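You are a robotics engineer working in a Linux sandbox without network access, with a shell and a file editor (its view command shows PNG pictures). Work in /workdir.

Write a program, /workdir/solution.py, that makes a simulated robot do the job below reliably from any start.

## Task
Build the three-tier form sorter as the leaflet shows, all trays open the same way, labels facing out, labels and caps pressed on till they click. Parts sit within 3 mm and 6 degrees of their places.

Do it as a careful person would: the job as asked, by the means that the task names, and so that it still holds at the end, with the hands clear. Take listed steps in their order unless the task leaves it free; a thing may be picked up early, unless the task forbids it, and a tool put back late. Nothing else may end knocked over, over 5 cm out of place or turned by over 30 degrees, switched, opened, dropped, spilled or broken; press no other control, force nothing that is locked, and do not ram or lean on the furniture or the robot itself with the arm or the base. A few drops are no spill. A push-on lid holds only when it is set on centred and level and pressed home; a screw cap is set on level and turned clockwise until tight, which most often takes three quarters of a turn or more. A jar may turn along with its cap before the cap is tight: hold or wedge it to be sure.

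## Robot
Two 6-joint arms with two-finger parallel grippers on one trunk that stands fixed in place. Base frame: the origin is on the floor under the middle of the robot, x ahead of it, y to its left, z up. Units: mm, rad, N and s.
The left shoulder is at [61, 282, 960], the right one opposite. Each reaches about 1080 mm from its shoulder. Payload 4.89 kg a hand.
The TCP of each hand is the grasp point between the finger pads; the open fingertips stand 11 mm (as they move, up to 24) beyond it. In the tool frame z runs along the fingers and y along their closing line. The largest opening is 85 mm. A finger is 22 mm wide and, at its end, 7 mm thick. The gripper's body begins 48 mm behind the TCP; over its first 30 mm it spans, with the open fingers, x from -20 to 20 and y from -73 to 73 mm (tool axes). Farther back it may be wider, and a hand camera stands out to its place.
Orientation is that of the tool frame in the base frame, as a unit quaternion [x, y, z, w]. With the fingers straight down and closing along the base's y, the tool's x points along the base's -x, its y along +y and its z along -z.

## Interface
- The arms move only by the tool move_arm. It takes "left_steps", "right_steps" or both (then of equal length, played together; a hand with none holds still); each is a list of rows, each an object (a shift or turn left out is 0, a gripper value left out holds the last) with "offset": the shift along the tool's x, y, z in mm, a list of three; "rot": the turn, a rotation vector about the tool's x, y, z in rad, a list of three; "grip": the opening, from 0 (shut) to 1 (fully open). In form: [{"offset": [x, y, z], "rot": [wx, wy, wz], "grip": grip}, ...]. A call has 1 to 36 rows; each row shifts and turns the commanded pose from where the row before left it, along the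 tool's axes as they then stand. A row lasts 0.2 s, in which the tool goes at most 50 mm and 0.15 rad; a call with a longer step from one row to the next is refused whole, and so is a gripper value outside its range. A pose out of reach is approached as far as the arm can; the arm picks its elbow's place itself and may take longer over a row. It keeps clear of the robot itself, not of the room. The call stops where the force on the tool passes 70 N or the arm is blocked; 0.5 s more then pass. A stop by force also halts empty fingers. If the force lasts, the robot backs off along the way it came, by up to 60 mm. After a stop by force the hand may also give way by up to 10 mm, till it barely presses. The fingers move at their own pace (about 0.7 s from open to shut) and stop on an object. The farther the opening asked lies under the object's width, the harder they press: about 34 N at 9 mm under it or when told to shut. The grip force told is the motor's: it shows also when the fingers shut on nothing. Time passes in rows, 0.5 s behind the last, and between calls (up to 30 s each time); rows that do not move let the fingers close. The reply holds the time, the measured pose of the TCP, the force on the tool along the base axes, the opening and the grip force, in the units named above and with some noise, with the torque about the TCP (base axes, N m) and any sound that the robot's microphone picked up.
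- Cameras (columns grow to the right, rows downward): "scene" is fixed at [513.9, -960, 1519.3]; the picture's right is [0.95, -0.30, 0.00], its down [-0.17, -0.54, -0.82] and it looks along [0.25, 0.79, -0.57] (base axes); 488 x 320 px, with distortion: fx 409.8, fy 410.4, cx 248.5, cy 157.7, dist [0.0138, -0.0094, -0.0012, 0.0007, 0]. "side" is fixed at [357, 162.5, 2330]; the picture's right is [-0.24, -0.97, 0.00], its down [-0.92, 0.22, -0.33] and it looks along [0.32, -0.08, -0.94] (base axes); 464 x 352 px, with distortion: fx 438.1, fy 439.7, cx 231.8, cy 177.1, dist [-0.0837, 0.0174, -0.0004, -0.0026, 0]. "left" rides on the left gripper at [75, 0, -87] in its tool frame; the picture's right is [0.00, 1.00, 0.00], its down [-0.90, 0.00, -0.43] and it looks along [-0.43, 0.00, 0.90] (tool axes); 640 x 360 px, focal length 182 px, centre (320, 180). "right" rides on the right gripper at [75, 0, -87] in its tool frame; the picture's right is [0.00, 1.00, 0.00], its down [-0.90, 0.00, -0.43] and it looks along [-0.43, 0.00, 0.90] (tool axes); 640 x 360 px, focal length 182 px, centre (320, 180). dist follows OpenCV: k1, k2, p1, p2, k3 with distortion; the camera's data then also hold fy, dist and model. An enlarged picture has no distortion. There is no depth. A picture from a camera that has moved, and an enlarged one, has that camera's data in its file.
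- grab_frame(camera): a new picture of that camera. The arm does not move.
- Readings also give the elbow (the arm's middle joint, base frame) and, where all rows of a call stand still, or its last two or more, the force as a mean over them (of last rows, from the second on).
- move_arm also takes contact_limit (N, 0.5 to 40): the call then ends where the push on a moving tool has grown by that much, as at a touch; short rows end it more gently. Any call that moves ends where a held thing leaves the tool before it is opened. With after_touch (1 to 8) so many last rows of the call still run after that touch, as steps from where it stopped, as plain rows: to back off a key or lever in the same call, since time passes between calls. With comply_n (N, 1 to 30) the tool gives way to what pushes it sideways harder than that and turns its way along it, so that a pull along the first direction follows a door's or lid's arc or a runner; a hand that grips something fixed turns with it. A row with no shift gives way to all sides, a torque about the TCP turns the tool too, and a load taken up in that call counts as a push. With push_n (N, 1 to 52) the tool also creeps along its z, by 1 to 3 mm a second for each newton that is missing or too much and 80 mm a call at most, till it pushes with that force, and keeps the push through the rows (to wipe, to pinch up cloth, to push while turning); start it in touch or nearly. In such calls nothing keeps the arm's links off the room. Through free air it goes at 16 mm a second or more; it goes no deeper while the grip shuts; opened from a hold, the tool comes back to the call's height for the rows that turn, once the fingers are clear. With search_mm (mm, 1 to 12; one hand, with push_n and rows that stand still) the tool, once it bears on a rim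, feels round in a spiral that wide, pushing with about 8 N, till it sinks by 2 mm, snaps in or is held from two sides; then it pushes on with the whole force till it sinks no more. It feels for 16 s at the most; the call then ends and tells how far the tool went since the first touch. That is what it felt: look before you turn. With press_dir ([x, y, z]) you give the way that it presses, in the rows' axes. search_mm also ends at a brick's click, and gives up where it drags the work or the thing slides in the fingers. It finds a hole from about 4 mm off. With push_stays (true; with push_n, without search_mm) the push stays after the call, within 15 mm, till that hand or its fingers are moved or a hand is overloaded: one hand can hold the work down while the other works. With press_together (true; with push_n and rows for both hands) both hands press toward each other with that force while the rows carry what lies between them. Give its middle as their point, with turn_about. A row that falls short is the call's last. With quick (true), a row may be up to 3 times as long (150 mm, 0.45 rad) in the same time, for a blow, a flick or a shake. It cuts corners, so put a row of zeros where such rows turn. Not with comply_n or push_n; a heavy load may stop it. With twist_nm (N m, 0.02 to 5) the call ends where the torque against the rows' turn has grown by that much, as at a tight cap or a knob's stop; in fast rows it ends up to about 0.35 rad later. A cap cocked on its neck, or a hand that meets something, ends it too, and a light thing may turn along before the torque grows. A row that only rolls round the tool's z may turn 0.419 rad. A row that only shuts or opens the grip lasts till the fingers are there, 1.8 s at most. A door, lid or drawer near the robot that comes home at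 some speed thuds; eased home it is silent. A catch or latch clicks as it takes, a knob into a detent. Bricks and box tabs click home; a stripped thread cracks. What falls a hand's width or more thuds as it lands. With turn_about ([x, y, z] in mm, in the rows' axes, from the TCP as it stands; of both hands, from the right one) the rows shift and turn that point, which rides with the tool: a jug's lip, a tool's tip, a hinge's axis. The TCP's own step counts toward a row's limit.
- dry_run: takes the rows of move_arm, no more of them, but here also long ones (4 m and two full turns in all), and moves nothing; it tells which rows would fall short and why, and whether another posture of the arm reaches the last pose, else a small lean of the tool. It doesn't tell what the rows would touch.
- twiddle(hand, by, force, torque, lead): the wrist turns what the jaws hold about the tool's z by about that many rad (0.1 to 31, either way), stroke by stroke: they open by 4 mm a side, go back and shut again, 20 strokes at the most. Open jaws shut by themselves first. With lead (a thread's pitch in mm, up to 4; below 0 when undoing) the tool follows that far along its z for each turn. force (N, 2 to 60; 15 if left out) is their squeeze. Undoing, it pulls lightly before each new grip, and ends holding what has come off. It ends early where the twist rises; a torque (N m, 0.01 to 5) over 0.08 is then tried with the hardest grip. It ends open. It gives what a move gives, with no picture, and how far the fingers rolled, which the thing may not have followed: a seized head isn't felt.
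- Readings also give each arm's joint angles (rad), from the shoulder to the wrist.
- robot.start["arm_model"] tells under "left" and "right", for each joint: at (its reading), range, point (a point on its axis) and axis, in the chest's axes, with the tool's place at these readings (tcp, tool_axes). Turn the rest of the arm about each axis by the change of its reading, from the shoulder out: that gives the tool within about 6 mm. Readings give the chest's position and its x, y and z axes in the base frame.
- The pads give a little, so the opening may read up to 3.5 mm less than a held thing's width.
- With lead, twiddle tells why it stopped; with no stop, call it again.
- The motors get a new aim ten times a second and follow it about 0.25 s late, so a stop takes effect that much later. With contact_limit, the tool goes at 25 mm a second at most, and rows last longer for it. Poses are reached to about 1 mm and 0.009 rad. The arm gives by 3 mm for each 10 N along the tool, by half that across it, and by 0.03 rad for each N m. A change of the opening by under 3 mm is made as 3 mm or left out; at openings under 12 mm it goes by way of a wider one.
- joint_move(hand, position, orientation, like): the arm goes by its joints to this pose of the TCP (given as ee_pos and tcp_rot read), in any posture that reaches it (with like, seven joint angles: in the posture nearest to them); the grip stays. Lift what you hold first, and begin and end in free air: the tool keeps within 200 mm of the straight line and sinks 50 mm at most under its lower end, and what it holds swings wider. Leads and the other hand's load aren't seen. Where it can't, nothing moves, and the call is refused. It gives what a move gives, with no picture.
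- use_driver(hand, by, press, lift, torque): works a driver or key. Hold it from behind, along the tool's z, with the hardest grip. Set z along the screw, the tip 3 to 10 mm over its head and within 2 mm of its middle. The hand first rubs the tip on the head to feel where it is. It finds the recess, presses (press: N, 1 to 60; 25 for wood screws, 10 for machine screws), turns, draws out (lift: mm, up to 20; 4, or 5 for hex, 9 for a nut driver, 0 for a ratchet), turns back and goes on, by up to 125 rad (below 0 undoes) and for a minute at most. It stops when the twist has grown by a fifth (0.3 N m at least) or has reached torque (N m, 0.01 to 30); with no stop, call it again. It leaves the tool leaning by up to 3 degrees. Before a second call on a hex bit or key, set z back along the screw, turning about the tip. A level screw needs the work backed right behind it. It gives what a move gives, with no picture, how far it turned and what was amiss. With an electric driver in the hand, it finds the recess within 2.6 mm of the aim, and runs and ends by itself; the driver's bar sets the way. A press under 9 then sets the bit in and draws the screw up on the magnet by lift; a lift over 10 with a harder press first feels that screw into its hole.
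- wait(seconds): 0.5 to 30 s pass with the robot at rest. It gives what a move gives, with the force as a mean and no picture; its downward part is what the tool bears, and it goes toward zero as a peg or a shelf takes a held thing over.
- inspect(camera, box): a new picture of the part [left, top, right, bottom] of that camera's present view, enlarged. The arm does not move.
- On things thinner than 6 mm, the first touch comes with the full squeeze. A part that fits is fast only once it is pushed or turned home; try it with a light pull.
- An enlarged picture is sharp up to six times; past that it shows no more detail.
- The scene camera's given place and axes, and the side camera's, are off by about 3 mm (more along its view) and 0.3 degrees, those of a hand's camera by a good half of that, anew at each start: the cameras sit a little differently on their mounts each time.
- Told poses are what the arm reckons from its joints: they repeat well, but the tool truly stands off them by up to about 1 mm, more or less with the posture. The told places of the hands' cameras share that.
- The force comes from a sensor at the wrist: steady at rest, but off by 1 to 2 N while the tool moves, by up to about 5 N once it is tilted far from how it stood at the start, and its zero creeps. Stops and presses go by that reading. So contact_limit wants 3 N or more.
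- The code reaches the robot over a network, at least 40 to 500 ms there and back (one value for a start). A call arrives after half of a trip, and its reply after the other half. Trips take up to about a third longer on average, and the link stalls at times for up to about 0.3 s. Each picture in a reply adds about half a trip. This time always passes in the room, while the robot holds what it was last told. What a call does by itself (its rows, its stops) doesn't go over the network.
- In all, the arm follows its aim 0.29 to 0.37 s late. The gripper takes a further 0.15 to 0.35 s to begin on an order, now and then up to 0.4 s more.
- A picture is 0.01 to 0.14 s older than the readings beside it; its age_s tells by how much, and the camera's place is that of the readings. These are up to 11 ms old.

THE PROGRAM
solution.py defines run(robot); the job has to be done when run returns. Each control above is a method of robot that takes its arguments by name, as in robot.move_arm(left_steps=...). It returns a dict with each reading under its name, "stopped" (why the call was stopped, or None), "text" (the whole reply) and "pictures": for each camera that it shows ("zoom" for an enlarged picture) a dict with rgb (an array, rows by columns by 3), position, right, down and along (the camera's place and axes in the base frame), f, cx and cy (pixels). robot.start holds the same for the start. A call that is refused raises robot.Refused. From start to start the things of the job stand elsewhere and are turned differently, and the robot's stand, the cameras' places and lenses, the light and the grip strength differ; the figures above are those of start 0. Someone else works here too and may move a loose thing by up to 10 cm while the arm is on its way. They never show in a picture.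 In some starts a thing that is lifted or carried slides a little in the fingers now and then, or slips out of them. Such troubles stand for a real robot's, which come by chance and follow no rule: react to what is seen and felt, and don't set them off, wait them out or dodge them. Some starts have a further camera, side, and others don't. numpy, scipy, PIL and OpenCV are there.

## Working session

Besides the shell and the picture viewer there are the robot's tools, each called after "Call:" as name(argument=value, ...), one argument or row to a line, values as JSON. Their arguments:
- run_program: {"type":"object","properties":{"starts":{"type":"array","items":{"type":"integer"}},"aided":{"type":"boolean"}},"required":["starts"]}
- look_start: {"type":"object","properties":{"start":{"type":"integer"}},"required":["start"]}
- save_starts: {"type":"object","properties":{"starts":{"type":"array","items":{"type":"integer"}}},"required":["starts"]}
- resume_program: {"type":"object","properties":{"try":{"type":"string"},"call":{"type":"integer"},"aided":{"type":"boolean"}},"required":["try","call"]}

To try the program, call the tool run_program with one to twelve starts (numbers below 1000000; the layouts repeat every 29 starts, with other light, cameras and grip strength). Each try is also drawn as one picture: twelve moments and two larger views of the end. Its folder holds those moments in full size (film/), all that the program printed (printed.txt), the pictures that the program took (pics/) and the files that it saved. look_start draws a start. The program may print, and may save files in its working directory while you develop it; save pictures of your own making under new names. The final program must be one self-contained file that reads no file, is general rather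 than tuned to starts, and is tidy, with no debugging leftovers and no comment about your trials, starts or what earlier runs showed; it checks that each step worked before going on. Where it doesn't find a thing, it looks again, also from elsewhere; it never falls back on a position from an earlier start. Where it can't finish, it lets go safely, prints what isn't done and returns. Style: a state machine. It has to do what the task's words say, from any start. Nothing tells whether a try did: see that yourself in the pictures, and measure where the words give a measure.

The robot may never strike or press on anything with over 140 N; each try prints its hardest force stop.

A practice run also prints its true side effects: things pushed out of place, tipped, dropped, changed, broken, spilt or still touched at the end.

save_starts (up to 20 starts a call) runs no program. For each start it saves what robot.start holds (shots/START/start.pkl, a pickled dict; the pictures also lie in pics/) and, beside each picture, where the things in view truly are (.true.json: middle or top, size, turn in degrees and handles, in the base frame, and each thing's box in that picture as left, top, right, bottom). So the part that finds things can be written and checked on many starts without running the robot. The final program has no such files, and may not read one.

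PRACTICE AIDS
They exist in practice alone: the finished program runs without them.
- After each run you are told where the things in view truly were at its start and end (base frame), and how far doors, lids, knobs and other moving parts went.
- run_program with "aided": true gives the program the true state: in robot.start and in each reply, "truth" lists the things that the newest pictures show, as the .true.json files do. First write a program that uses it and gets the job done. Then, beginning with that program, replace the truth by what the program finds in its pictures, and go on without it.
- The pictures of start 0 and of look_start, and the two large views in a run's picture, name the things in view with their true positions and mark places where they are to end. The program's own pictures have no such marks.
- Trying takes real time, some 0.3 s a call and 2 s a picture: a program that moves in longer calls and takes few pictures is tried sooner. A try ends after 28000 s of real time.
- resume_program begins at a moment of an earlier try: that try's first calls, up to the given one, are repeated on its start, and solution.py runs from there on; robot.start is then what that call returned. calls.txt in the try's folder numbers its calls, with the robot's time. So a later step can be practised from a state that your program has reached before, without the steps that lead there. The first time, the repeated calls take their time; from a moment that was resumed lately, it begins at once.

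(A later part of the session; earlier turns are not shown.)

Call:
run_program(
  starts=[0,1,2,3,5,6,8,9,11,12,15,23],
)

```text
start 0: the program ran to its end; ended at 1672 s after 840 calls; force stops 0; side effects: none; picture: runs/020_start0/film.png
truly, at the start (base frame, mm): blue form tray middle [830.0, 50.0, 758.0], turned -96.0 degrees; riser middle [713.0, 444.0, 784.0], turned -93.0 degrees; riser middle [672.0, -347.0, 784.0], turned -88.0 degrees; riser middle [759.0, 442.0, 784.0], turned -93.0 degrees; riser middle [943.0, 432.0, 784.0], turned -93.0 degrees; green form tray middle [819.0, 288.0, 766.0], turned -93.0 degrees; riser middle [718.0, -345.0, 784.0], turned -88.0 degrees; riser middle [805.0, 439.0, 784.0], turned -93.0 degrees; riser middle [902.0, -339.0, 784.0], turned -88.0 degrees; riser middle [764.0, -344.0, 784.0], turned -88.0 degrees; red form tray middle [782.0, -193.0, 766.0], turned -88.0 degrees; divider middle [789.0, -393.0, 768.0], turned 2.0 degrees; blue label clip middle [1090.0, 369.0, 746.0], turned -132.0 degrees; green label clip middle [927.0, 521.0, 750.0], turned -173.0 degrees; red label clip middle [856.0, 513.0, 754.0], turned -67.0 degrees; corner cap middle [851.0, 437.0, 767.0], turned 177.0 degrees
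truly, at the end (base frame, mm): blue form tray middle [831.0, 50.0, 758.0], turned -96.0 degrees; riser middle [753.0, 149.0, 872.0], turned -177.0 degrees; riser middle [733.0, -31.0, 872.0], turned 4.0 degrees; riser middle [753.0, 150.0, 796.0], turned 119.0 degrees; riser middle [931.0, 130.0, 796.0], turned 166.0 degrees; green form tray middle [832.0, 49.0, 834.0], turned -96.0 degrees; riser middle [732.0, -31.0, 796.0], turned -37.0 degrees; riser middle [932.0, 129.0, 872.0], turned 44.0 degrees; riser middle [911.0, -51.0, 796.0], turned -74.0 degrees; riser middle [911.0, -51.0, 872.0], turned 144.0 degrees; red form tray middle [832.0, 49.0, 910.0], turned -96.0 degrees; divider middle [902.0, 41.0, 916.0], turned -96.0 degrees; blue label clip middle [717.0, 62.0, 766.0], turned -96.0 degrees; green label clip middle [718.0, 62.0, 842.0], turned -96.0 degrees; red label clip middle [718.0, 62.0, 918.0], turned -96.0 degrees; corner cap middle [932.0, 130.0, 931.0], turned -26.0 degrees
Done: blue label
Done: rear left riser on the blue tray
Done: rear right riser on the blue tray
Done: front left riser on the blue tray
Done: front right riser on the blue tray
Setback: the left arm fell short: stopped in row 4 (left hand): the held thing left the tool; the commanded pose is now the measured one
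The green tray has slipped out of the left hand
Done: green tray
Done: green label
Done: rear left riser on the green tray
Done: rear right riser on the green tray
Done: front left riser on the green tray
Done: front right riser on the green tray
Done: red tray
Done: divider
Done: red label
Done: rear left cap on the red tray
Done: rear right cap on the red tray
Setback: the right arm fell short: stopped in row 19 (right hand): the held thing left the tool; the commanded pose is now the measured one
The cap has slipped out of the right hand
Done: front left cap on the red tray
Setback: no way is found to take the front right cap on the red tray
Setback: no way is found to take the front right cap on the red tray
Setback: no way is found to take the front right cap on the red tray
Not done: front right cap on the red tray

start 1: the program ran to its end; ended at 1426 s after 664 calls; force stops 0; side effects: none; picture: runs/020_start1/film.png
truly, at the start (base frame, mm): blue form tray middle [872.0, 144.0, 758.0], turned -81.0 degrees; riser middle [671.0, 504.0, 784.0], turned -83.0 degrees; riser middle [769.0, -254.0, 784.0], turned -83.0 degrees; riser middle [717.0, 510.0, 784.0], turned -83.0 degrees; riser middle [899.0, 534.0, 784.0], turned -83.0 degrees; green form tray middle [804.0, 370.0, 766.0], turned -83.0 degrees; riser middle [814.0, -249.0, 784.0], turned -83.0 degrees; riser middle [762.0, 516.0, 784.0], turned -83.0 degrees; riser middle [997.0, -228.0, 784.0], turned -83.0 degrees; riser middle [860.0, -244.0, 784.0], turned -83.0 degrees; red form tray middle [866.0, -92.0, 766.0], turned -83.0 degrees; divider middle [889.0, -291.0, 768.0], turned 7.0 degrees; blue label clip middle [996.0, 507.0, 746.0], turned -6.0 degrees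; green label clip middle [727.0, 556.0, 754.0], turned -150.0 degrees; red label clip middle [782.0, 593.0, 754.0], turned -104.0 degrees; corner cap middle [808.0, 522.0, 767.0], turned -173.0 degrees
truly, at the end (base frame, mm): blue form tray middle [873.0, 144.0, 758.0], turned -80.0 degrees; riser middle [800.0, 39.0, 796.0], turned -162.0 degrees; riser middle [946.0, 248.0, 872.0], turned 40.0 degrees; riser middle [946.0, 248.0, 796.0], turned 160.0 degrees; green form tray middle [873.0, 144.0, 834.0], turned -80.0 degrees; riser middle [800.0, 39.0, 872.0], turned -121.0 degrees; riser middle [770.0, 218.0, 796.0], turned 120.0 degrees; riser middle [977.0, 69.0, 796.0], turned -80.0 degrees; riser middle [977.0, 69.0, 872.0], turned 59.0 degrees; red form tray middle [873.0, 144.0, 910.0], turned -80.0 degrees; divider middle [942.0, 156.0, 916.0], turned -80.0 degrees; blue label clip middle [760.0, 125.0, 766.0], turned -81.0 degrees; green label clip middle [760.0, 125.0, 842.0], turned -80.0 degrees; red label clip middle [760.0, 125.0, 918.0], turned -81.0 degrees; corner cap middle [947.0, 248.0, 931.0], turned 150.0 degrees; corner cap middle [977.0, 69.0, 931.0], turned -171.0 degrees
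Done: blue label
Done: rear left riser on the blue tray
Done: rear right riser on the blue tray
Done: front left riser on the blue tray
Done: front right riser on the blue tray
Done: green tray
Done: green label
Done: rear left riser on the green tray
Done: rear right riser on the green tray
Done: front left riser on the green tray
Done: front right riser on the green tray
Done: red tray
Done: divider
Done: red label
Done: rear left cap on the red tray
Done: rear right cap on the red tray
Done: front left cap on the red tray
Not done: front right cap on the red tray

start 2: the program ran to its end; ended at 1631 s after 822 calls; force stops 2, the hardest at 77 N; side effects: none; picture: runs/020_start2/film.png
truly, at the start (base frame, mm): blue form tray middle [774.0, -15.0, 758.0], turned -90.0 degrees; riser middle [689.0, 371.0, 784.0], turned -93.0 degrees; riser middle [670.0, -410.0, 784.0], turned -92.0 degrees; riser middle [735.0, 369.0, 784.0], turned -93.0 degrees; riser middle [918.0, 360.0, 784.0], turned -93.0 degrees; green form tray middle [797.0, 216.0, 766.0], turned -93.0 degrees; riser middle [716.0, -411.0, 784.0], turned -92.0 degrees; riser middle [780.0, 367.0, 784.0], turned -93.0 degrees; riser middle [900.0, -417.0, 784.0], turned -92.0 degrees; riser middle [762.0, -413.0, 784.0], turned -92.0 degrees; red form tray middle [790.0, -264.0, 766.0], turned -92.0 degrees; divider middle [783.0, -464.0, 768.0], turned -2.0 degrees; blue label clip middle [1084.0, 218.0, 746.0], turned 33.0 degrees; green label clip middle [916.0, 443.0, 752.0], turned -146.0 degrees; red label clip middle [769.0, 433.0, 754.0], turned 141.0 degrees; corner cap middle [973.0, 201.0, 749.0], turned 92.0 degrees
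truly, at the end (base frame, mm): blue form tray middle [778.0, -18.0, 758.0], turned -91.0 degrees; riser middle [690.0, 75.0, 796.0], turned 108.0 degrees; riser middle [687.0, -107.0, 796.0], turned -113.0 degrees; riser middle [871.0, 70.0, 872.0], turned 142.0 degrees; riser middle [935.0, 314.0, 755.0], turned 13.0 degrees; green form tray middle [778.0, -18.0, 834.0], turned -91.0 degrees; riser middle [691.0, 74.0, 872.0], turned 69.0 degrees; riser middle [870.0, 71.0, 796.0], turned -12.0 degrees; riser middle [866.0, -111.0, 796.0], turned 30.0 degrees; riser middle [867.0, -111.0, 872.0], turned 89.0 degrees; red form tray middle [790.0, -264.0, 766.0], turned -92.0 degrees; divider middle [783.0, -464.0, 768.0], turned -2.0 degrees; blue label clip middle [663.0, -15.0, 766.0], turned -91.0 degrees; green label clip middle [664.0, -16.0, 842.0], turned -91.0 degrees; red label clip middle [770.0, 433.0, 754.0], turned 141.0 degrees; corner cap middle [973.0, 201.0, 749.0], turned 92.0 degrees
Done: blue label
Setback: the left arm fell short: stopped in row 8 (left hand): the held thing left the tool; the commanded pose is now the measured one
The riser has slipped out of the left hand
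Done: rear left riser on the blue tray
Done: rear right riser on the blue tray
Done: front left riser on the blue tray
Done: front right riser on the blue tray
Done: green tray
Done: green label
Setback: the left arm fell short: None
Setback: the left arm fell short: stopped in row 1 (left hand): the force on the tool passed its limit at 72 N (the readings are from after the stop); the commanded pose is now the measured one
Setback: the riser is not seen in the hand
Setback: the riser is not seen in the hand
Setback: the left arm fell short: None
Setback: the left arm fell short: stopped in row 2 (left hand): the force on the tool passed its limit at 77 N (the readings are from after the stop); the commanded pose is now the measured one
Setback: the left arm fell short: None
Done: rear left riser on the green tray
Done: rear right riser on the green tray
Done: front left riser on the green tray
Setback: no riser is found
Setback: no riser is found
Setback: no riser is found
Setback: no riser is found
Setback: no riser is found
Setback: no riser is found
Setback: no riser is found
Setback: no riser is found
Setback: no riser is found
Not done: front right riser on the green tray, red tray, divider, red label, rear left cap on the red tray, rear right cap on the red tray, front left cap on the red tray, front right cap on the red tray

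start 3: the program ran to its end; ended at 1397 s after 722 calls; force stops 0; side effects: none; picture: runs/020_start3/film.png
truly, at the start (base frame, mm): blue form tray middle [857.0, 70.0, 758.0], turned -94.0 degrees; riser middle [729.0, 453.0, 784.0], turned -90.0 degrees; riser middle [718.0, -311.0, 784.0], turned -93.0 degrees; riser middle [775.0, 452.0, 784.0], turned -90.0 degrees; riser middle [959.0, 452.0, 784.0], turned -90.0 degrees; green form tray middle [843.0, 302.0, 766.0], turned -90.0 degrees; riser middle [764.0, -314.0, 784.0], turned -93.0 degrees; riser middle [821.0, 452.0, 784.0], turned -90.0 degrees; riser middle [947.0, -325.0, 784.0], turned -93.0 degrees; riser middle [810.0, -317.0, 784.0], turned -93.0 degrees; red form tray middle [841.0, -168.0, 766.0], turned -93.0 degrees; divider middle [830.0, -368.0, 768.0], turned -3.0 degrees; blue label clip middle [1060.0, 425.0, 746.0], turned -20.0 degrees; green label clip middle [760.0, 537.0, 752.0], turned 68.0 degrees; red label clip middle [959.0, 515.0, 754.0], turned -89.0 degrees; corner cap middle [924.0, 491.0, 757.0], turned -146.0 degrees
truly, at the end (base frame, mm): blue form tray middle [858.0, 70.0, 758.0], turned -94.0 degrees; riser middle [777.0, 168.0, 872.0], turned 144.0 degrees; riser middle [763.0, -13.0, 872.0], turned 26.0 degrees; riser middle [776.0, 168.0, 796.0], turned 122.0 degrees; riser middle [955.0, 154.0, 796.0], turned 166.0 degrees; green form tray middle [859.0, 71.0, 834.0], turned -94.0 degrees; riser middle [762.0, -13.0, 796.0], turned -35.0 degrees; riser middle [956.0, 154.0, 872.0], turned 45.0 degrees; riser middle [941.0, -27.0, 796.0], turned -114.0 degrees; riser middle [942.0, -27.0, 872.0], turned -175.0 degrees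; red form tray middle [859.0, 71.0, 910.0], turned -95.0 degrees; divider middle [825.0, -368.0, 768.0], turned -3.0 degrees; blue label clip middle [744.0, 79.0, 766.0], turned -94.0 degrees; green label clip middle [745.0, 79.0, 842.0], turned -94.0 degrees; red label clip middle [959.0, 515.0, 754.0], turned -89.0 degrees; corner cap middle [922.0, 490.0, 757.0], turned -137.0 degrees
Done: blue label
Done: rear left riser on the blue tray
Done: rear right riser on the blue tray
Done: front left riser on the blue tray
Done: front right riser on the blue tray
Done: green tray
Done: green label
Done: rear left riser on the green tray
Done: rear right riser on the green tray
Done: front left riser on the green tray
Done: front right riser on the green tray
Done: red tray
Setback: the right arm fell short: stopped in row 4 (right hand): the held thing left the tool; the commanded pose is now the measured one
The divider has slipped out of the right hand
Setback: no divider is found
Setback: no divider is found
Setback: no divider is found
Setback: no divider is found
Setback: no divider is found
Setback: no divider is found
Setback: no divider is found
Setback: no divider is found
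Not done: divider, red label, rear left cap on the red tray, rear right cap on the red tray, front left cap on the red tray, front right cap on the red tray

start 5: the program ran to its end; ended at 1094 s after 493 calls; force stops 0; side effects: none; picture: runs/020_start5/film.png
truly, at the start (base frame, mm): blue form tray middle [787.0, 52.0, 758.0], turned -83.0 degrees; riser middle [644.0, 425.0, 784.0], turned -85.0 degrees; riser middle [713.0, -342.0, 784.0], turned -85.0 degrees; riser middle [690.0, 429.0, 784.0], turned -85.0 degrees; riser middle [873.0, 446.0, 784.0], turned -85.0 degrees; green form tray middle [773.0, 301.0, 766.0], turned -79.0 degrees; riser middle [759.0, -338.0, 784.0], turned -85.0 degrees; riser middle [736.0, 433.0, 784.0], turned -85.0 degrees; riser middle [942.0, -321.0, 784.0], turned -85.0 degrees; riser middle [805.0, -334.0, 784.0], turned -85.0 degrees; red form tray middle [814.0, -182.0, 766.0], turned -85.0 degrees; divider middle [832.0, -381.0, 768.0], turned 5.0 degrees; blue label clip middle [844.0, 493.0, 758.0], turned 5.0 degrees; green label clip middle [623.0, 514.0, 751.0], turned 115.0 degrees; red label clip middle [707.0, 509.0, 754.0], turned 84.0 degrees; corner cap middle [951.0, 292.0, 749.0], turned -131.0 degrees
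truly, at the end (base frame, mm): blue form tray middle [787.0, 52.0, 758.0], turned -84.0 degrees; riser middle [687.0, 132.0, 872.0], turned -124.0 degrees; riser middle [708.0, -48.0, 796.0], turned -24.0 degrees; riser middle [688.0, 132.0, 796.0], turned -123.0 degrees; riser middle [867.0, 152.0, 796.0], turned -4.0 degrees; green form tray middle [787.0, 52.0, 834.0], turned -84.0 degrees; riser middle [707.0, -48.0, 872.0], turned 17.0 degrees; riser middle [866.0, 152.0, 872.0], turned -105.0 degrees; riser middle [887.0, -29.0, 796.0], turned -64.0 degrees; riser middle [886.0, -28.0, 872.0], turned 157.0 degrees; red form tray middle [786.0, 52.0, 910.0], turned -84.0 degrees; divider middle [856.0, 59.0, 916.0], turned 96.0 degrees; blue label clip middle [673.0, 40.0, 766.0], turned -84.0 degrees; green label clip middle [673.0, 39.0, 842.0], turned -83.0 degrees; red label clip middle [672.0, 39.0, 918.0], turned -83.0 degrees; corner cap middle [707.0, -49.0, 931.0], turned -125.0 degrees
Done: blue label
Done: rear left riser on the blue tray
Done: rear right riser on the blue tray
Done: front left riser on the blue tray
Done: front right riser on the blue tray
Done: green tray
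Done: green label
Done: rear left riser on the green tray
Done: rear right riser on the green tray
Done: front left riser on the green tray
Done: front right riser on the green tray
Done: red tray
Done: divider
Done: red label
Done: rear left cap on the red tray
Done: rear right cap on the red tray
Done: front left cap on the red tray
Done: front right cap on the red tray

start 6: the program ran to its end; ended at 1515 s after 678 calls; force stops 0; side effects: none; picture: runs/020_start6/film.png
truly, at the start (base frame, mm): blue form tray middle [823.0, -32.0, 758.0], turned -92.0 degrees; riser middle [695.0, 362.0, 784.0], turned -90.0 degrees; riser middle [683.0, -411.0, 784.0], turned -91.0 degrees; riser middle [741.0, 362.0, 784.0], turned -90.0 degrees; riser middle [925.0, 361.0, 784.0], turned -90.0 degrees; green form tray middle [810.0, 211.0, 766.0], turned -90.0 degrees; riser middle [729.0, -411.0, 784.0], turned -91.0 degrees; riser middle [787.0, 362.0, 784.0], turned -90.0 degrees; riser middle [913.0, -415.0, 784.0], turned -91.0 degrees; riser middle [775.0, -412.0, 784.0], turned -91.0 degrees; red form tray middle [801.0, -263.0, 766.0], turned -91.0 degrees; divider middle [798.0, -463.0, 768.0], turned -1.0 degrees; blue label clip middle [1009.0, 271.0, 746.0], turned 42.0 degrees; green label clip middle [900.0, 443.0, 753.0], turned -139.0 degrees; red label clip middle [735.0, 410.0, 754.0], turned -66.0 degrees; corner cap middle [878.0, 393.0, 757.0], turned -115.0 degrees
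truly, at the end (base frame, mm): blue form tray middle [825.0, -32.0, 758.0], turned -92.0 degrees; riser middle [739.0, 62.0, 872.0], turned -172.0 degrees; riser middle [911.0, -127.0, 872.0], turned 167.0 degrees; riser middle [738.0, 62.0, 796.0], turned -152.0 degrees; riser middle [918.0, 56.0, 796.0], turned 148.0 degrees; green form tray middle [824.0, -32.0, 834.0], turned -92.0 degrees; riser middle [732.0, -282.0, 759.0], turned -2.0 degrees; riser middle [918.0, 55.0, 872.0], turned 68.0 degrees; riser middle [911.0, -127.0, 796.0], turned -152.0 degrees; riser middle [732.0, -120.0, 796.0], turned 8.0 degrees; red form tray middle [801.0, -263.0, 766.0], turned -91.0 degrees; divider middle [798.0, -463.0, 768.0], turned -1.0 degrees; blue label clip middle [710.0, -28.0, 766.0], turned -92.0 degrees; green label clip middle [710.0, -28.0, 842.0], turned -92.0 degrees; red label clip middle [735.0, 410.0, 754.0], turned -66.0 degrees; corner cap middle [878.0, 391.0, 757.0], turned -95.0 degrees
Done: blue label
Done: rear left riser on the blue tray
Done: rear right riser on the blue tray
Done: front left riser on the blue tray
Setback: the right arm fell short: stopped in row 9 (right hand): the held thing left the tool; the commanded pose is now the measured one
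The riser has slipped out of the right hand
Done: front right riser on the blue tray
Done: green tray
Done: green label
Done: rear left riser on the green tray
Done: rear right riser on the green tray
Done: front left riser on the green tray
Setback: no riser is found
Setback: no riser is found
Setback: no riser is found
Setback: no riser is found
Setback: no riser is found
Setback: no riser is found
Setback: no riser is found
Setback: no riser is found
Setback: no riser is found
Not done: front right riser on the green tray, red tray, divider, red label, rear left cap on the red tray, rear right cap on the red tray, front left cap on the red tray, front right cap on the red tray

start 8: the program ran to its end; ended at 901 s after 446 calls; force stops 0; side effects: none; picture: runs/020_start8/film.png
truly, at the start (base frame, mm): blue form tray middle [808.0, -33.0, 758.0], turned -96.0 degrees; riser middle [671.0, 361.0, 784.0], turned -93.0 degrees; riser middle [668.0, -450.0, 784.0], turned -83.0 degrees; riser middle [717.0, 359.0, 784.0], turned -93.0 degrees; riser middle [900.0, 349.0, 784.0], turned -93.0 degrees; green form tray middle [777.0, 205.0, 766.0], turned -93.0 degrees; riser middle [713.0, -444.0, 784.0], turned -83.0 degrees; riser middle [763.0, 356.0, 784.0], turned -93.0 degrees; riser middle [896.0, -422.0, 784.0], turned -83.0 degrees; riser middle [759.0, -439.0, 784.0], turned -83.0 degrees; red form tray middle [764.0, -287.0, 766.0], turned -83.0 degrees; divider middle [788.0, -486.0, 768.0], turned 7.0 degrees; blue label clip middle [1038.0, 262.0, 746.0], turned 97.0 degrees; green label clip middle [674.0, 430.0, 754.0], turned 1.0 degrees; red label clip middle [788.0, 405.0, 758.0], turned -3.0 degrees; corner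 cap middle [956.0, 231.0, 749.0], turned 94.0 degrees
truly, at the end (base frame, mm): blue form tray middle [808.0, -33.0, 758.0], turned -96.0 degrees; riser middle [727.0, 66.0, 872.0], turned 165.0 degrees; riser middle [710.0, -115.0, 872.0], turned -17.0 degrees; riser middle [727.0, 66.0, 796.0], turned -155.0 degrees; riser middle [906.0, 48.0, 796.0], turned 144.0 degrees; green form tray middle [808.0, -33.0, 834.0], turned -95.0 degrees; riser middle [710.0, -115.0, 796.0], turned -36.0 degrees; riser middle [906.0, 48.0, 872.0], turned 64.0 degrees; riser middle [889.0, -133.0, 796.0], turned 5.0 degrees; riser middle [889.0, -132.0, 872.0], turned 5.0 degrees; red form tray middle [807.0, -33.0, 910.0], turned -95.0 degrees; divider middle [878.0, -40.0, 916.0], turned -95.0 degrees; blue label clip middle [694.0, -22.0, 766.0], turned -96.0 degrees; green label clip middle [694.0, -23.0, 842.0], turned -95.0 degrees; red label clip middle [693.0, -22.0, 918.0], turned -95.0 degrees; corner cap middle [727.0, 66.0, 931.0], turned 82.0 degrees
Done: blue label
Done: rear left riser on the blue tray
Done: rear right riser on the blue tray
Done: front left riser on the blue tray
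Done: front right riser on the blue tray
Done: green tray
Done: green label
Done: rear left riser on the green tray
Done: rear right riser on the green tray
Done: front left riser on the green tray
Done: front right riser on the green tray
Done: red tray
Done: divider
Done: red label
Done: rear left cap on the red tray
Done: rear right cap on the red tray
Done: front left cap on the red tray
Done: front right cap on the red tray

start 9: the program ran to its end; ended at 1675 s after 794 calls; force stops 0; side effects: none; picture: runs/020_start9/film.png
truly, at the start (base frame, mm): blue form tray middle [831.0, -102.0, 758.0], turned -86.0 degrees; riser middle [715.0, 300.0, 784.0], turned -94.0 degrees; riser middle [650.0, -493.0, 784.0], turned -90.0 degrees; riser middle [761.0, 296.0, 784.0], turned -94.0 degrees; riser middle [945.0, 283.0, 784.0], turned -94.0 degrees; green form tray middle [819.0, 142.0, 766.0], turned -94.0 degrees; riser middle [696.0, -493.0, 784.0], turned -90.0 degrees; riser middle [807.0, 293.0, 784.0], turned -94.0 degrees; riser middle [880.0, -494.0, 784.0], turned -90.0 degrees; riser middle [742.0, -493.0, 784.0], turned -90.0 degrees; red form tray middle [765.0, -343.0, 766.0], turned -90.0 degrees; divider middle [764.0, -543.0, 768.0], turned 0.0 degrees; blue label clip middle [1058.0, 214.0, 746.0], turned -98.0 degrees; green label clip middle [766.0, 360.0, 754.0], turned 39.0 degrees; red label clip middle [686.0, 383.0, 746.0], turned 38.0 degrees; corner cap middle [893.0, 257.0, 757.0], turned -167.0 degrees
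truly, at the end (base frame, mm): blue form tray middle [830.0, -102.0, 758.0], turned -86.0 degrees; riser middle [734.0, -17.0, 796.0], turned -46.0 degrees; riser middle [927.0, -186.0, 872.0], turned 154.0 degrees; riser middle [733.0, -18.0, 872.0], turned -85.0 degrees; riser middle [914.0, -5.0, 796.0], turned 154.0 degrees; green form tray middle [830.0, -102.0, 834.0], turned -86.0 degrees; riser middle [747.0, -199.0, 796.0], turned -106.0 degrees; riser middle [913.0, -4.0, 872.0], turned 74.0 degrees; riser middle [878.0, -192.0, 747.0], turned 85.0 degrees; riser middle [927.0, -186.0, 796.0], turned -83.0 degrees; red form tray middle [765.0, -343.0, 766.0], turned -90.0 degrees; divider middle [764.0, -543.0, 768.0], turned 0.0 degrees; blue label clip middle [716.0, -110.0, 766.0], turned -86.0 degrees; green label clip middle [716.0, -110.0, 842.0], turned -86.0 degrees; red label clip middle [686.0, 383.0, 746.0], turned 38.0 degrees; corner cap middle [891.0, 257.0, 757.0], turned -166.0 degrees
Setback: the right arm fell short: stopped in row 20 (right hand): the held thing left the tool; the commanded pose is now the measured one
The blue label has slipped out of the right hand
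Done: blue label
Done: rear left riser on the blue tray
Setback: the right arm fell short: stopped in row 15 (right hand): the held thing left the tool; the commanded pose is now the measured one
The riser has slipped out of the right hand
Done: rear right riser on the blue tray
Done: front left riser on the blue tray
Done: front right riser on the blue tray
Done: green tray
Done: green label
Done: rear left riser on the green tray
Done: rear right riser on the green tray
Done: front left riser on the green tray
Setback: no riser is found
Setback: no riser is found
Setback: no riser is found
Setback: no riser is found
Setback: no riser is found
Setback: no riser is found
Setback: no riser is found
Setback: no riser is found
Setback: no riser is found
Not done: front right riser on the green tray, red tray, divider, red label, rear left cap on the red tray, rear right cap on the red tray, front left cap on the red tray, front right cap on the red tray

start 11: the program ran to its end; ended at 1252 s after 508 calls; force stops 0; side effects: none; picture: runs/020_start11/film.png
truly, at the start (base frame, mm): blue form tray middle [807.0, 130.0, 758.0], turned -86.0 degrees; riser middle [640.0, 518.0, 784.0], turned -90.0 degrees; riser middle [690.0, -263.0, 784.0], turned -85.0 degrees; riser middle [686.0, 518.0, 784.0], turned -90.0 degrees; riser middle [870.0, 519.0, 784.0], turned -90.0 degrees; green form tray middle [756.0, 368.0, 766.0], turned -90.0 degrees; riser middle [735.0, -260.0, 784.0], turned -85.0 degrees; riser middle [732.0, 518.0, 784.0], turned -90.0 degrees; riser middle [919.0, -244.0, 784.0], turned -85.0 degrees; riser middle [781.0, -256.0, 784.0], turned -85.0 degrees; red form tray middle [791.0, -104.0, 766.0], turned -85.0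 degrees; divider middle [808.0, -304.0, 768.0], turned 5.0 degrees; blue label clip middle [869.0, 570.0, 754.0], turned -153.0 degrees; green label clip middle [808.0, 599.0, 753.0], turned 86.0 degrees; red label clip middle [755.0, 568.0, 758.0], turned 0.0 degrees; corner cap middle [968.0, 471.0, 749.0], turned 34.0 degrees
truly, at the end (base frame, mm): blue form tray middle [808.0, 130.0, 758.0], turned -87.0 degrees; riser middle [713.0, 215.0, 872.0], turned -171.0 degrees; riser middle [724.0, 33.0, 872.0], turned 60.0 degrees; riser middle [892.0, 225.0, 872.0], turned 123.0 degrees; riser middle [892.0, 226.0, 796.0], turned 176.0 degrees; green form tray middle [807.0, 129.0, 834.0], turned -87.0 degrees; riser middle [723.0, 34.0, 796.0], turned 41.0 degrees; riser middle [713.0, 215.0, 796.0], turned -108.0 degrees; riser middle [903.0, 44.0, 796.0], turned -80.0 degrees; riser middle [903.0, 44.0, 872.0], turned 151.0 degrees; red form tray middle [807.0, 130.0, 910.0], turned -87.0 degrees; divider middle [878.0, 135.0, 916.0], turned 93.0 degrees; blue label clip middle [693.0, 123.0, 766.0], turned -87.0 degrees; green label clip middle [693.0, 123.0, 842.0], turned -87.0 degrees; red label clip middle [693.0, 123.0, 918.0], turned -87.0 degrees; corner cap middle [713.0, 215.0, 931.0], turned 60.0 degrees
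Done: blue label
Done: rear left riser on the blue tray
Done: rear right riser on the blue tray
Done: front left riser on the blue tray
Done: front right riser on the blue tray
Setback: the green tray is not seen in its seat
Setback: the green tray does not go in
Setback: the green tray does not go in
Setback: the green tray does not go in
Setback: the green tray does not go in
Done: green tray
Done: green label
Done: rear left riser on the green tray
Done: rear right riser on the green tray
Done: front left riser on the green tray
Done: front right riser on the green tray
Done: red tray
Done: divider
Done: red label
Done: rear left cap on the red tray
Done: rear right cap on the red tray
Done: front left cap on the red tray
Done: front right cap on the red tray

start 12: the program ran to its end; ended at 986 s after 496 calls; force stops 0; side effects: none; picture: runs/020_start12/film.png
truly, at the start (base frame, mm): blue form tray middle [858.0, 0.0, 758.0], turned -94.0 degrees; riser middle [739.0, 398.0, 784.0], turned -95.0 degrees; riser middle [687.0, -374.0, 784.0], turned -91.0 degrees; riser middle [785.0, 394.0, 784.0], turned -95.0 degrees; riser middle [968.0, 377.0, 784.0], turned -95.0 degrees; green form tray middle [840.0, 238.0, 766.0], turned -95.0 degrees; riser middle [733.0, -375.0, 784.0], turned -91.0 degrees; riser middle [830.0, 389.0, 784.0], turned -95.0 degrees; riser middle [917.0, -379.0, 784.0], turned -91.0 degrees; riser middle [779.0, -376.0, 784.0], turned -91.0 degrees; red form tray middle [805.0, -226.0, 766.0], turned -91.0 degrees; divider middle [801.0, -426.0, 768.0], turned -1.0 degrees; blue label clip middle [947.0, 429.0, 758.0], turned -5.0 degrees; green label clip middle [729.0, 454.0, 754.0], turned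 -42.0 degrees; red label clip middle [858.0, 437.0, 758.0], turned -5.0 degrees; corner cap middle [876.0, 385.0, 767.0], turned 175.0 degrees
truly, at the end (base frame, mm): blue form tray middle [853.0, -2.0, 758.0], turned -93.0 degrees; riser middle [770.0, 95.0, 872.0], turned 147.0 degrees; riser middle [759.0, -87.0, 872.0], turned 7.0 degrees; riser middle [770.0, 94.0, 796.0], turned 112.0 degrees; riser middle [949.0, 84.0, 796.0], turned -175.0 degrees; green form tray middle [854.0, -2.0, 834.0], turned -93.0 degrees; riser middle [939.0, -98.0, 872.0], turned 126.0 degrees; riser middle [949.0, 84.0, 872.0], turned 67.0 degrees; riser middle [939.0, -98.0, 796.0], turned -60.0 degrees; riser middle [759.0, -87.0, 796.0], turned -34.0 degrees; red form tray middle [854.0, -2.0, 910.0], turned -93.0 degrees; divider middle [924.0, -6.0, 916.0], turned 87.0 degrees; blue label clip middle [739.0, 5.0, 766.0], turned -93.0 degrees; green label clip middle [739.0, 5.0, 842.0], turned -93.0 degrees; red label clip middle [740.0, 5.0, 918.0], turned -93.0 degrees; corner cap middle [949.0, 84.0, 931.0], turned 77.0 degrees
Done: blue label
Done: rear left riser on the blue tray
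Done: rear right riser on the blue tray
Done: front left riser on the blue tray
Done: front right riser on the blue tray
Setback: the green tray is not seen in its seat
Done: green tray
Done: green label
Done: rear left riser on the green tray
Done: rear right riser on the green tray
Done: front left riser on the green tray
Done: front right riser on the green tray
Done: red tray
Done: divider
Done: red label
Done: rear left cap on the red tray
Done: rear right cap on the red tray
Done: front left cap on the red tray
Done: front right cap on the red tray

start 15: the program ran to its end; ended at 594 s after 267 calls; force stops 0; side effects: none; picture: runs/020_start15/film.png
truly, at the start (base frame, mm): blue form tray middle [863.0, 35.0, 758.0], turned 90.0 degrees; riser middle [665.0, 404.0, 784.0], turned -87.0 degrees; riser middle [706.0, -365.0, 784.0], turned -87.0 degrees; riser middle [711.0, 406.0, 784.0], turned -87.0 degrees; riser middle [894.0, 416.0, 784.0], turned -87.0 degrees; green form tray middle [825.0, 271.0, 766.0], turned 96.0 degrees; riser middle [752.0, -363.0, 784.0], turned -87.0 degrees; riser middle [757.0, 408.0, 784.0], turned -87.0 degrees; riser middle [936.0, -353.0, 784.0], turned -87.0 degrees; riser middle [798.0, -360.0, 784.0], turned -87.0 degrees; red form tray middle [813.0, -209.0, 766.0], turned -87.0 degrees; divider middle [824.0, -409.0, 768.0], turned 3.0 degrees; blue label clip middle [1004.0, 297.0, 746.0], turned 162.0 degrees; green label clip middle [669.0, 466.0, 754.0], turned -164.0 degrees; red label clip middle [850.0, 485.0, 754.0], turned 143.0 degrees; corner cap middle [932.0, 448.0, 752.0], turned 10.0 degrees
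truly, at the end (base frame, mm): blue form tray middle [862.0, 35.0, 758.0], turned 90.0 degrees; riser middle [665.0, 404.0, 784.0], turned -87.0 degrees; riser middle [706.0, -365.0, 784.0], turned -87.0 degrees; riser middle [711.0, 406.0, 784.0], turned -87.0 degrees; riser middle [954.0, 126.0, 796.0], turned -169.0 degrees; green form tray middle [868.0, 35.0, 841.0], turned 90.0 degrees; riser middle [771.0, -56.0, 796.0], turned -29.0 degrees; riser middle [772.0, 126.0, 796.0], turned -149.0 degrees; riser middle [954.0, -56.0, 796.0], turned -60.0 degrees; riser middle [798.0, -360.0, 784.0], turned -87.0 degrees; red form tray middle [813.0, -209.0, 766.0], turned -87.0 degrees; divider middle [824.0, -409.0, 768.0], turned 3.0 degrees; blue label clip middle [977.0, 34.0, 766.0], turned 90.0 degrees; green label clip middle [683.0, 317.0, 754.0], turned 123.0 degrees; red label clip middle [850.0, 485.0, 754.0], turned 143.0 degrees; corner cap middle [932.0, 448.0, 752.0], turned 10.0 degrees
Done: blue label
Done: rear left riser on the blue tray
Done: rear right riser on the blue tray
Done: front left riser on the blue tray
Done: front right riser on the blue tray
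Done: green tray
Setback: the green label does not go in
Setback: the green label does not go in
Setback: the green label does not go in
Setback: the green label does not go in
Setback: the left arm fell short: None
Setback: the left arm fell short: None
Setback: the left arm fell short: None
Setback: the left arm fell short: None
Setback: the left arm fell short: None
Not done: green label, rear left riser on the green tray, rear right riser on the green tray, front left riser on the green tray, front right riser on the green tray, red tray, divider, red label, rear left cap on the red tray, rear right cap on the red tray, front left cap on the red tray, front right cap on the red tray

start 23: the program ran to its end; ended at 1335 s after 661 calls; force stops 0; side effects: none; picture: runs/020_start23/film.png
truly, at the start (base frame, mm): blue form tray middle [830.0, 97.0, 758.0], turned -86.0 degrees; riser middle [665.0, 476.0, 784.0], turned -88.0 degrees; riser middle [686.0, -311.0, 784.0], turned -87.0 degrees; riser middle [711.0, 478.0, 784.0], turned -88.0 degrees; riser middle [895.0, 485.0, 784.0], turned -88.0 degrees; green form tray middle [770.0, 338.0, 766.0], turned 98.0 degrees; riser middle [732.0, -309.0, 784.0], turned -87.0 degrees; riser middle [757.0, 479.0, 784.0], turned -88.0 degrees; riser middle [916.0, -298.0, 784.0], turned -87.0 degrees; riser middle [778.0, -306.0, 784.0], turned -87.0 degrees; red form tray middle [792.0, -155.0, 766.0], turned -87.0 degrees; divider middle [804.0, -355.0, 768.0], turned 3.0 degrees; blue label clip middle [890.0, 531.0, 754.0], turned -38.0 degrees; green label clip middle [696.0, 542.0, 754.0], turned 50.0 degrees; red label clip middle [783.0, 565.0, 752.0], turned -68.0 degrees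; corner cap middle [947.0, 480.0, 749.0], turned -125.0 degrees
truly, at the end (base frame, mm): blue form tray middle [842.0, 95.0, 758.0], turned -88.0 degrees; riser middle [750.0, 182.0, 872.0], turned -167.0 degrees; riser middle [757.0, 1.0, 872.0], turned 73.0 degrees; riser middle [929.0, 189.0, 872.0], turned 33.0 degrees; riser middle [929.0, 190.0, 796.0], turned -7.0 degrees; green form tray middle [843.0, 95.0, 834.0], turned -88.0 degrees; riser middle [757.0, 1.0, 796.0], turned 74.0 degrees; riser middle [749.0, 182.0, 796.0], turned -146.0 degrees; riser middle [937.0, 8.0, 796.0], turned -84.0 degrees; riser middle [936.0, 8.0, 872.0], turned -168.0 degrees; red form tray middle [842.0, 95.0, 910.0], turned -88.0 degrees; divider middle [912.0, 98.0, 916.0], turned 92.0 degrees; blue label clip middle [727.0, 90.0, 766.0], turned -88.0 degrees; green label clip middle [728.0, 90.0, 842.0], turned -88.0 degrees; red label clip middle [728.0, 91.0, 918.0], turned -88.0 degrees; corner cap middle [929.0, 190.0, 931.0], turned 100.0 degrees
Done: blue label
Done: rear left riser on the blue tray
Done: rear right riser on the blue tray
Done: front left riser on the blue tray
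Done: front right riser on the blue tray
Done: green tray
Done: green label
Done: rear left riser on the green tray
Done: rear right riser on the green tray
Done: front left riser on the green tray
Done: front right riser on the green tray
Done: red tray
Done: divider
Done: red label
Done: rear left cap on the red tray
Done: rear right cap on the red tray
Setback: the right arm fell short: stopped in row 14 (right hand): the held thing left the tool; the commanded pose is now the measured one
The cap has slipped out of the right hand
Setback: the right arm fell short: stopped in row 32 (right hand): the held thing left the tool; the commanded pose is now the measured one
The cap has slipped out of the right hand
Done: front left cap on the red tray
Setback: the cap is not where it was
Not done: front right cap on the red tray
```

```bash
cd /workdir; for s in 0 2 3 6 9 23; do echo "--- $s"; grep -v "force on the tool changed" runs/020_start$s/log.txt | grep -B7 "SETBACK.*left the tool" | grep -v -e reply | cut -c1-210; done
```

```text
--- 0
 146 plan green tray 0.71 0.06 0.78 0.65
 146 move green tray left 0.71 3.00 True <823.6 369.2 782.8 x[-1.    0.05  0.  ] z[-0. -0. -1.]> <831.6 50.0 816.0 x[ 0.99 -0.11  0.  ] z[0. 0. 1.]>
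 146 == fetch t=281 cpu=29
 149 refit green tray [1.1 0.6 0.3] [-0.004 0.002 -0.001] 0.87 440 1.00
 152 gripped False [0.4 -0.0 -0.2] [0.002 0.002 0.001] 3.60 [1.0 0.6 0.3]
 153 == carry t=295 cpu=29
 154 SETBACK the left arm fell short: stopped in row 4 (left hand): the held thing left the tool; the commanded pose is now the measured one
--
 405 plan cap 2.45 1.30 3.76 1.95
 405 move front left cap on the red tray right 2.45 18.00 True <808.2 -341.6 794.1 x[-0.98 -0.03  0.2 ] z[-0.19 -0.01 -0.98]> <752.1 149.4 935.0 x[ 0.99 -0.11  0.  ] z[0. 0. 1.]>
 405 == fetch t=800 cpu=83
 407 refit cap [0.1 -0.2 -0.1] [-0.0 -0.0 -0.0] 0.90 85 0.92
 410 gripped False [-0.2 0.6 -0.1] [0.002 0.002 0.002] 18.00 [0.6 0.6 -0.7]
 411 == carry t=813 cpu=83
 412 SETBACK the right arm fell short: stopped in row 19 (right hand): the held thing left the tool; the commanded pose is now the measured one
--- 2
  86 plan riser 0.95 0.08 1.04 0.74
  86 move rear left riser on the blue tray left 0.95 14.00 True <919.3 361.3 799.3 x[-0.21 -0.98  0.  ] z[-0. -0. -1.]> <864.0 77.2 796.0 x[1.   0.01 0.  ] z[0. 0. 1.]>
  86 == fetch t=161 cpu=18
  89 refit riser [-0.3 0.1 0.1] [-0.001 -0.001 0.0] 0.72 106 1.00
  92 gripped False [-0.1 0.4 -0.7] [0.002 0.002 0.001] 13.50 [0.3 0.4 -0.6]
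  93 == carry t=184 cpu=19
  94 SETBACK the left arm fell short: stopped in row 8 (left hand): the held thing left the tool; the commanded pose is now the measured one
--- 3
 291 == choose t=633 cpu=52
 291 plan divider 2.02 1.95 3.97 0.73
 291 move divider right 2.02 4.00 True <770.5 -364.3 790.2 x[-0.76  0.05 -0.64] z[ 0.64 -0.04 -0.77]> <929.7 66.7 915.0 x[ 1.   -0.08  0.  ] z[0. 0. 1.]>
 291 == fetch t=633 cpu=52
 294 refit divider [-1.0 -0.4 -0.0] [-0.001 -0.0 -0.001] 0.98 112 1.00
 297 gripped False [0.7 0.6 -0.8] [0.003 0.0 0.005] 4.00 [0.5 -0.4 -1.8]
 298 SETBACK the right arm fell short: stopped in row 4 (right hand): the held thing left the tool; the commanded pose is now the measured one
--- 6
 114 plan riser 0.80 0.06 0.86 0.74
 114 move front right riser on the blue tray right 0.80 14.00 True <729.6 -411.3 799.4 x[-0.75  0.66  0.  ] z[-0.  0. -1.]> <730.9 -120.6 796.0 x[ 1.   -0.04  0.  ] z[0. 0. 1.]>
 114 == fetch t=241 cpu=19
 117 refit riser [0.2 -0.2 0.1] [0.0 -0.0 0.0] 0.75 106 1.00
 120 gripped False [-0.2 -0.2 0.2] [0.006 0.004 0.002] 13.90 [-0.2 -0.3 0.0]
 121 == carry t=259 cpu=20
 122 SETBACK the right arm fell short: stopped in row 9 (right hand): the held thing left the tool; the commanded pose is now the measured one
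--- 9
  42 plan blue label 3.67 6.86 inf 2.33
  42 move blue label right 3.67 57.60 False <621.0 15.6 764.5 x[ 0.55 -0.04  0.83] z[ 0.83 -0.06 -0.56]> <620.5 -184.8 749.8 x[-0.83  0.56  0.  ] z[0. 0. 1.]>
  42 == fetch t=67 cpu=15
  45 refit blue label [-1.3 -0.8 0.2] [0.0 0.002 0.011] 0.84 97 1.00
  48 gripped False [0.9 -0.0 -0.3] [-0.0 0.002 -0.004] 58.00 [-1.9 0.3 1.3]
  49 == carry t=88 cpu=16
  50 SETBACK the right arm fell short: stopped in row 20 (right hand): the held thing left the tool; the commanded pose is now the measured one
--
 116 plan riser 0.80 0.21 1.01 0.74
 116 move rear right riser on the blue tray right 0.80 14.00 True <879.0 -494.1 799.4 x[-0.76  0.65  0.  ] z[-0.  0. -1.]> <925.3 -186.5 796.0 x[1.   0.07 0.  ] z[0. 0. 1.]>
 116 == fetch t=219 cpu=26
 120 refit riser [0.6 0.2 -0.0] [0.001 -0.001 -0.0] 0.82 94 1.00
 123 gripped False [0.2 -0.4 -0.4] [-0.001 -0.001 -0.006] 14.00 [0.5 -0.2 0.6]
 124 == carry t=239 cpu=26
 125 SETBACK the right arm fell short: stopped in row 15 (right hand): the held thing left the tool; the commanded pose is now the measured one
--- 23
 409 plan cap 2.46 1.45 3.91 1.95
 409 move front left cap on the red tray right 2.46 18.00 True <822.8 -304.5 794.1 x[-0.98 -0.06  0.2 ] z[-0.19 -0.01 -0.98]> <735.3 179.6 935.0 x[1.   0.08 0.  ] z[0. 0. 1.]>
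 409 == fetch t=829 cpu=98
 412 refit cap [-0.8 0.1 -0.1] [-0.0 -0.0 0.0] 0.87 84 0.92
 415 gripped False [-0.4 0.0 -0.9] [-0.006 -0.002 -0.003] 17.90 [0.3 -0.6 0.7]
 416 == carry t=841 cpu=98
 417 SETBACK the right arm fell short: stopped in row 14 (right hand): the held thing left the tool; the commanded pose is now the measured one
--
 456 plan cap 1.93 9.21 inf 1.59
 456 move front left cap on the red tray right 1.93 18.00 False <755.1 -159.9 777.4 x[-0.96  0.26 -0.  ] z[ 0. -0. -1.]> <624.7 60.8 749.0 x[-0.  0. -1.] z[-0.54  0.84  0.  ]>
 456 == fetch t=951 cpu=114
 458 refit cap [-0.147 0.042 -0.107] [-0.0 -0.002 0.004] 0.77 102 1.00
 461 gripped False [0.6 -0.2 -0.0] [-0.004 0.004 0.002] 17.60 [-0.3 0.2 -0.5]
 462 == carry t=968 cpu=114
 463 SETBACK the right arm fell short: stopped in row 32 (right hand): the held thing left the tool; the commanded pose is now the measured one
```

```bash
cd /workdir; for s in 0 1 2 3 5 6 8 9 11 12 15 23; do echo "--- $s: moves $(grep -c ' move ' runs/020_start$s/log.txt) $(grep gains runs/020_start$s/log.txt | tr '\n' ' ' | tr -s ' ') $(grep '==' runs/020_start$s/log.txt | tail -1)"; grep "in hand" runs/020_start$s/log.txt | python3 -c "
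import sys,re,numpy as np
for l in sys.stdin:
    a=re.findall(r'\[([^\]]*)\]',l); d=np.array(a[0].split(),float); r=np.array(a[1].split(),float); t=l.split()[-3:]
    if abs(d).max()>1.8 or abs(r).max()>.04 or float(t[0])<.55 or float(t[1])>float(t[0])+.12: print(l.rstrip())
"; done
```

```text
--- 0: moves 26  4 gains left [94.0 99.0 109.0] 0.97 6 gains right [95.0 97.0 109.0] 0.99   840 == give_up t=1672 cpu=245
  71 in hand blue label [0.8 0.0 1.1] [-0.002 -0.072 0.0] 0.98 0.98 97
 198 in hand green label [-0.5 0.1 -0.7] [-0.0 0.049 -0.0] 0.90 0.84 96
 210 in hand green label [0.9 0.0 2.7] [0.002 -0.003 -0.001] 0.96 0.97 97
 306 in hand red tray [-0.5 0.1 3.9] [0.028 0.011 0.008] 0.75 0.76 780
 336 in hand red label [0.5 0.0 0.3] [0.004 -0.042 -0.003] 0.96 0.95 97
 370 in hand cap [-0.6 -0.0 -0.0] [-0.001 -0.002 -0.0] 0.52 0.65 84
 596 in hand cap [-0.4 0.1 -0.1] [-0.002 0.001 -0.002] 0.48 0.46 89
--- 1: moves 36  4 gains left [98.0 100.0 103.0] 0.98 6 gains right [103.0 98.0 99.0] 0.90   664 == give_up t=1426 cpu=201
 336 in hand red label [-1.0 0.0 0.0] [0.003 0.042 -0.001] 0.93 0.94 97
 370 in hand cap [-1.0 0.0 0.5] [0.002 0.055 0.0] 0.59 0.65 84
 425 in hand cap [-0.8 -0.0 2.3] [0.001 -0.004 0.002] 0.71 0.77 83
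--- 2: moves 15  4 gains left [106.0 99.0 95.0] 0.92 6 gains right [100.0 99.0 100.0] 0.93   822 == give_up t=1630 cpu=88
  74 in hand blue label [0.6 -0.0 0.9] [-0.004 -0.052 0.005] 0.99 0.98 97
 206 in hand green label [0.8 0.0 -0.2] [-0.002 -0.044 0.002] 0.95 0.95 97
 223 in hand riser [1.0 0.0 0.3] [0.001 0.001 0.0] 0.38 0.38 28
 241 in hand riser [0.1 0.0 0.6] [0.002 -0.057 0.0] 0.34 0.48 89
 253 in hand riser [0.9 -0.1 0.9] [0.001 0.031 -0.0] 0.24 0.37 98
--- 3: moves 17  4 gains left [102.0 98.0 100.0] 0.96 6 gains right [107.0 99.0 94.0] 0.94   722 == give_up t=1396 cpu=77
  39 in hand blue label [-1.8 -0.0 -1.0] [0.002 0.061 -0.004] 0.98 0.98 63
--- 5: moves 23  4 gains left [99.0 100.0 101.0] 0.95 6 gains right [103.0 100.0 97.0] 0.96   492 == finish t=1088 cpu=105
 163 in hand green label [1.5 0.1 0.6] [0.002 -0.048 -0.003] 0.89 0.89 97
 246 in hand red tray [0.7 -1.2 -0.1] [0.01 0.003 0.003] 0.53 0.52 757
 282 in hand red label [-1.5 0.0 0.9] [0.001 0.07 -0.003] 0.95 0.93 66
 296 in hand red label [1.4 0.0 0.6] [0.001 -0.052 -0.001] 0.84 0.84 97
 368 in hand cap [-0.5 0.0 0.7] [-0.0 0.013 -0.001] 0.53 0.43 94
 415 in hand cap [-0.1 -0.1 0.5] [0.001 -0.007 0.003] 0.52 0.46 89
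 435 in hand cap [-0.1 0.0 0.6] [0.003 -0.001 -0.001] 0.50 0.51 90
 460 in hand cap [0.3 0.0 1.0] [-0.001 -0.06 0.002] 0.45 0.48 89
--- 6: moves 13  4 gains left [108.0 101.0 93.0] 0.96 6 gains right [106.0 98.0 96.0] 0.99   678 == give_up t=1514 cpu=69
  54 in hand blue label [0.6 0.0 0.3] [0.002 -0.047 -0.001] 0.98 0.98 97
 208 in hand riser [0.2 -0.1 -0.1] [0.002 0.008 0.001] 0.53 0.55 102
--- 8: moves 22  4 gains left [101.0 101.0 99.0] 0.96 6 gains right [102.0 100.0 98.0] 0.99   445 == finish t=895 cpu=93
  57 in hand blue label [0.9 0.0 1.3] [0.001 -0.043 -0.003] 0.96 0.96 97
  74 in hand riser [-0.086 -0.058 0.049] [0.002 0.009 0.001] 0.53 0.61 98
 222 in hand riser [-0.1 0.4 0.6] [0.002 0.019 -0.0] 0.56 0.69 92
 342 in hand cap [-0.2 -0.1 0.4] [0.0 -0.008 0.004] 0.50 0.56 97
 361 in hand cap [-0.5 0.2 0.6] [-0.007 0.006 0.001] 0.48 0.50 93
--- 9: moves 15  4 gains left [100.0 101.0 99.0] 0.99 6 gains right [100.0 99.0 101.0] 0.99   794 == give_up t=1675 cpu=86
  38 in hand blue label [-1.0 0.1 2.0] [0.004 -0.012 -0.002] 0.92 0.90 97
  74 in hand blue label [-1.2 -0.0 1.2] [-0.001 -0.06 0.001] 0.87 0.86 97
 111 in hand riser [0.1 0.0 0.5] [0.006 0.004 0.002] 0.50 0.59 93
--- 11: moves 23  4 gains left [106.0 98.0 96.0] 0.92 6 gains right [103.0 100.0 97.0] 0.97   506 == finish t=1244 cpu=75
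  43 in hand blue label [0.4 -0.1 1.8] [-0.004 -0.055 0.007] 0.86 0.87 97
 163 in hand green tray [-5.6 0.9 -6.0] [-0.017 0.073 -0.015] 0.46 0.74 612
 265 in hand green label [0.5 0.0 1.2] [0.0 -0.048 -0.002] 0.87 0.88 97
 404 in hand cap [-0.6 0.0 0.9] [-0.002 0.007 0.001] 0.54 0.57 85
 453 in hand cap [-0.4 -0.2 1.4] [0.001 -0.005 0.004] 0.52 0.52 89
 473 in hand cap [-0.7 0.0 1.3] [-0.003 -0.001 0.001] 0.48 0.54 89
--- 12: moves 24  4 gains left [100.0 100.0 100.0] 0.96 6 gains right [104.0 100.0 96.0] 0.94   495 == finish t=983 cpu=95
 145 in hand green tray [-2.6 0.2 -2.8] [-0.01 0.07 0.002] 0.66 0.76 630
 387 in hand cap [-0.8 -0.1 0.9] [0.0 0.007 -0.002] 0.49 0.48 87
 406 in hand cap [-0.7 0.1 0.8] [-0.002 0.004 0.0] 0.48 0.44 92
 453 in hand cap [0.6 -0.0 -0.1] [0.002 -0.017 -0.0] 0.48 0.49 92
 483 in hand cap [-0.2 0.0 1.0] [0.001 0.005 -0.001] 0.48 0.42 90
--- 15: moves 11  4 gains left [103.0 99.0 98.0] 0.97 6 gains right [102.0 102.0 96.0] 0.98   267 == give_up t=594 cpu=50
  56 in hand blue label [0.3 -0.0 1.8] [-0.002 -0.044 -0.001] 0.95 0.95 97
 166 in hand green label [1.1 -0.0 0.8] [-0.002 -0.052 0.001] 0.92 0.93 97
 191 in hand green label [1.4 -0.0 -0.0] [-0.002 -0.072 0.0] 0.88 0.87 169
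--- 23: moves 25  4 gains left [120.0 98.0 87.0] 0.97 6 gains right [106.0 100.0 95.0] 1.00   661 == give_up t=1334 cpu=165
  38 in hand blue label [-0.8 -0.0 2.0] [0.001 -0.019 -0.0] 0.85 0.84 60
  51 in hand blue label [0.4 -0.0 1.1] [-0.002 -0.066 0.003] 0.97 0.97 97
  73 in hand riser [0.9 0.2 0.9] [0.002 -0.004 -0.0] 0.51 0.53 92
 138 in hand green tray [4.0 -1.2 9.4] [-0.018 -0.007 -0.01] 0.56 0.81 346
 173 in hand green label [0.4 -0.0 0.5] [-0.003 -0.047 0.003] 0.84 0.84 97
 375 in hand cap [-0.5 0.1 0.3] [-0.008 0.005 0.001] 0.50 0.47 90
 488 in hand cap [-0.5 -0.0 0.5] [-0.001 0.001 0.0] 0.44 0.55 91
```

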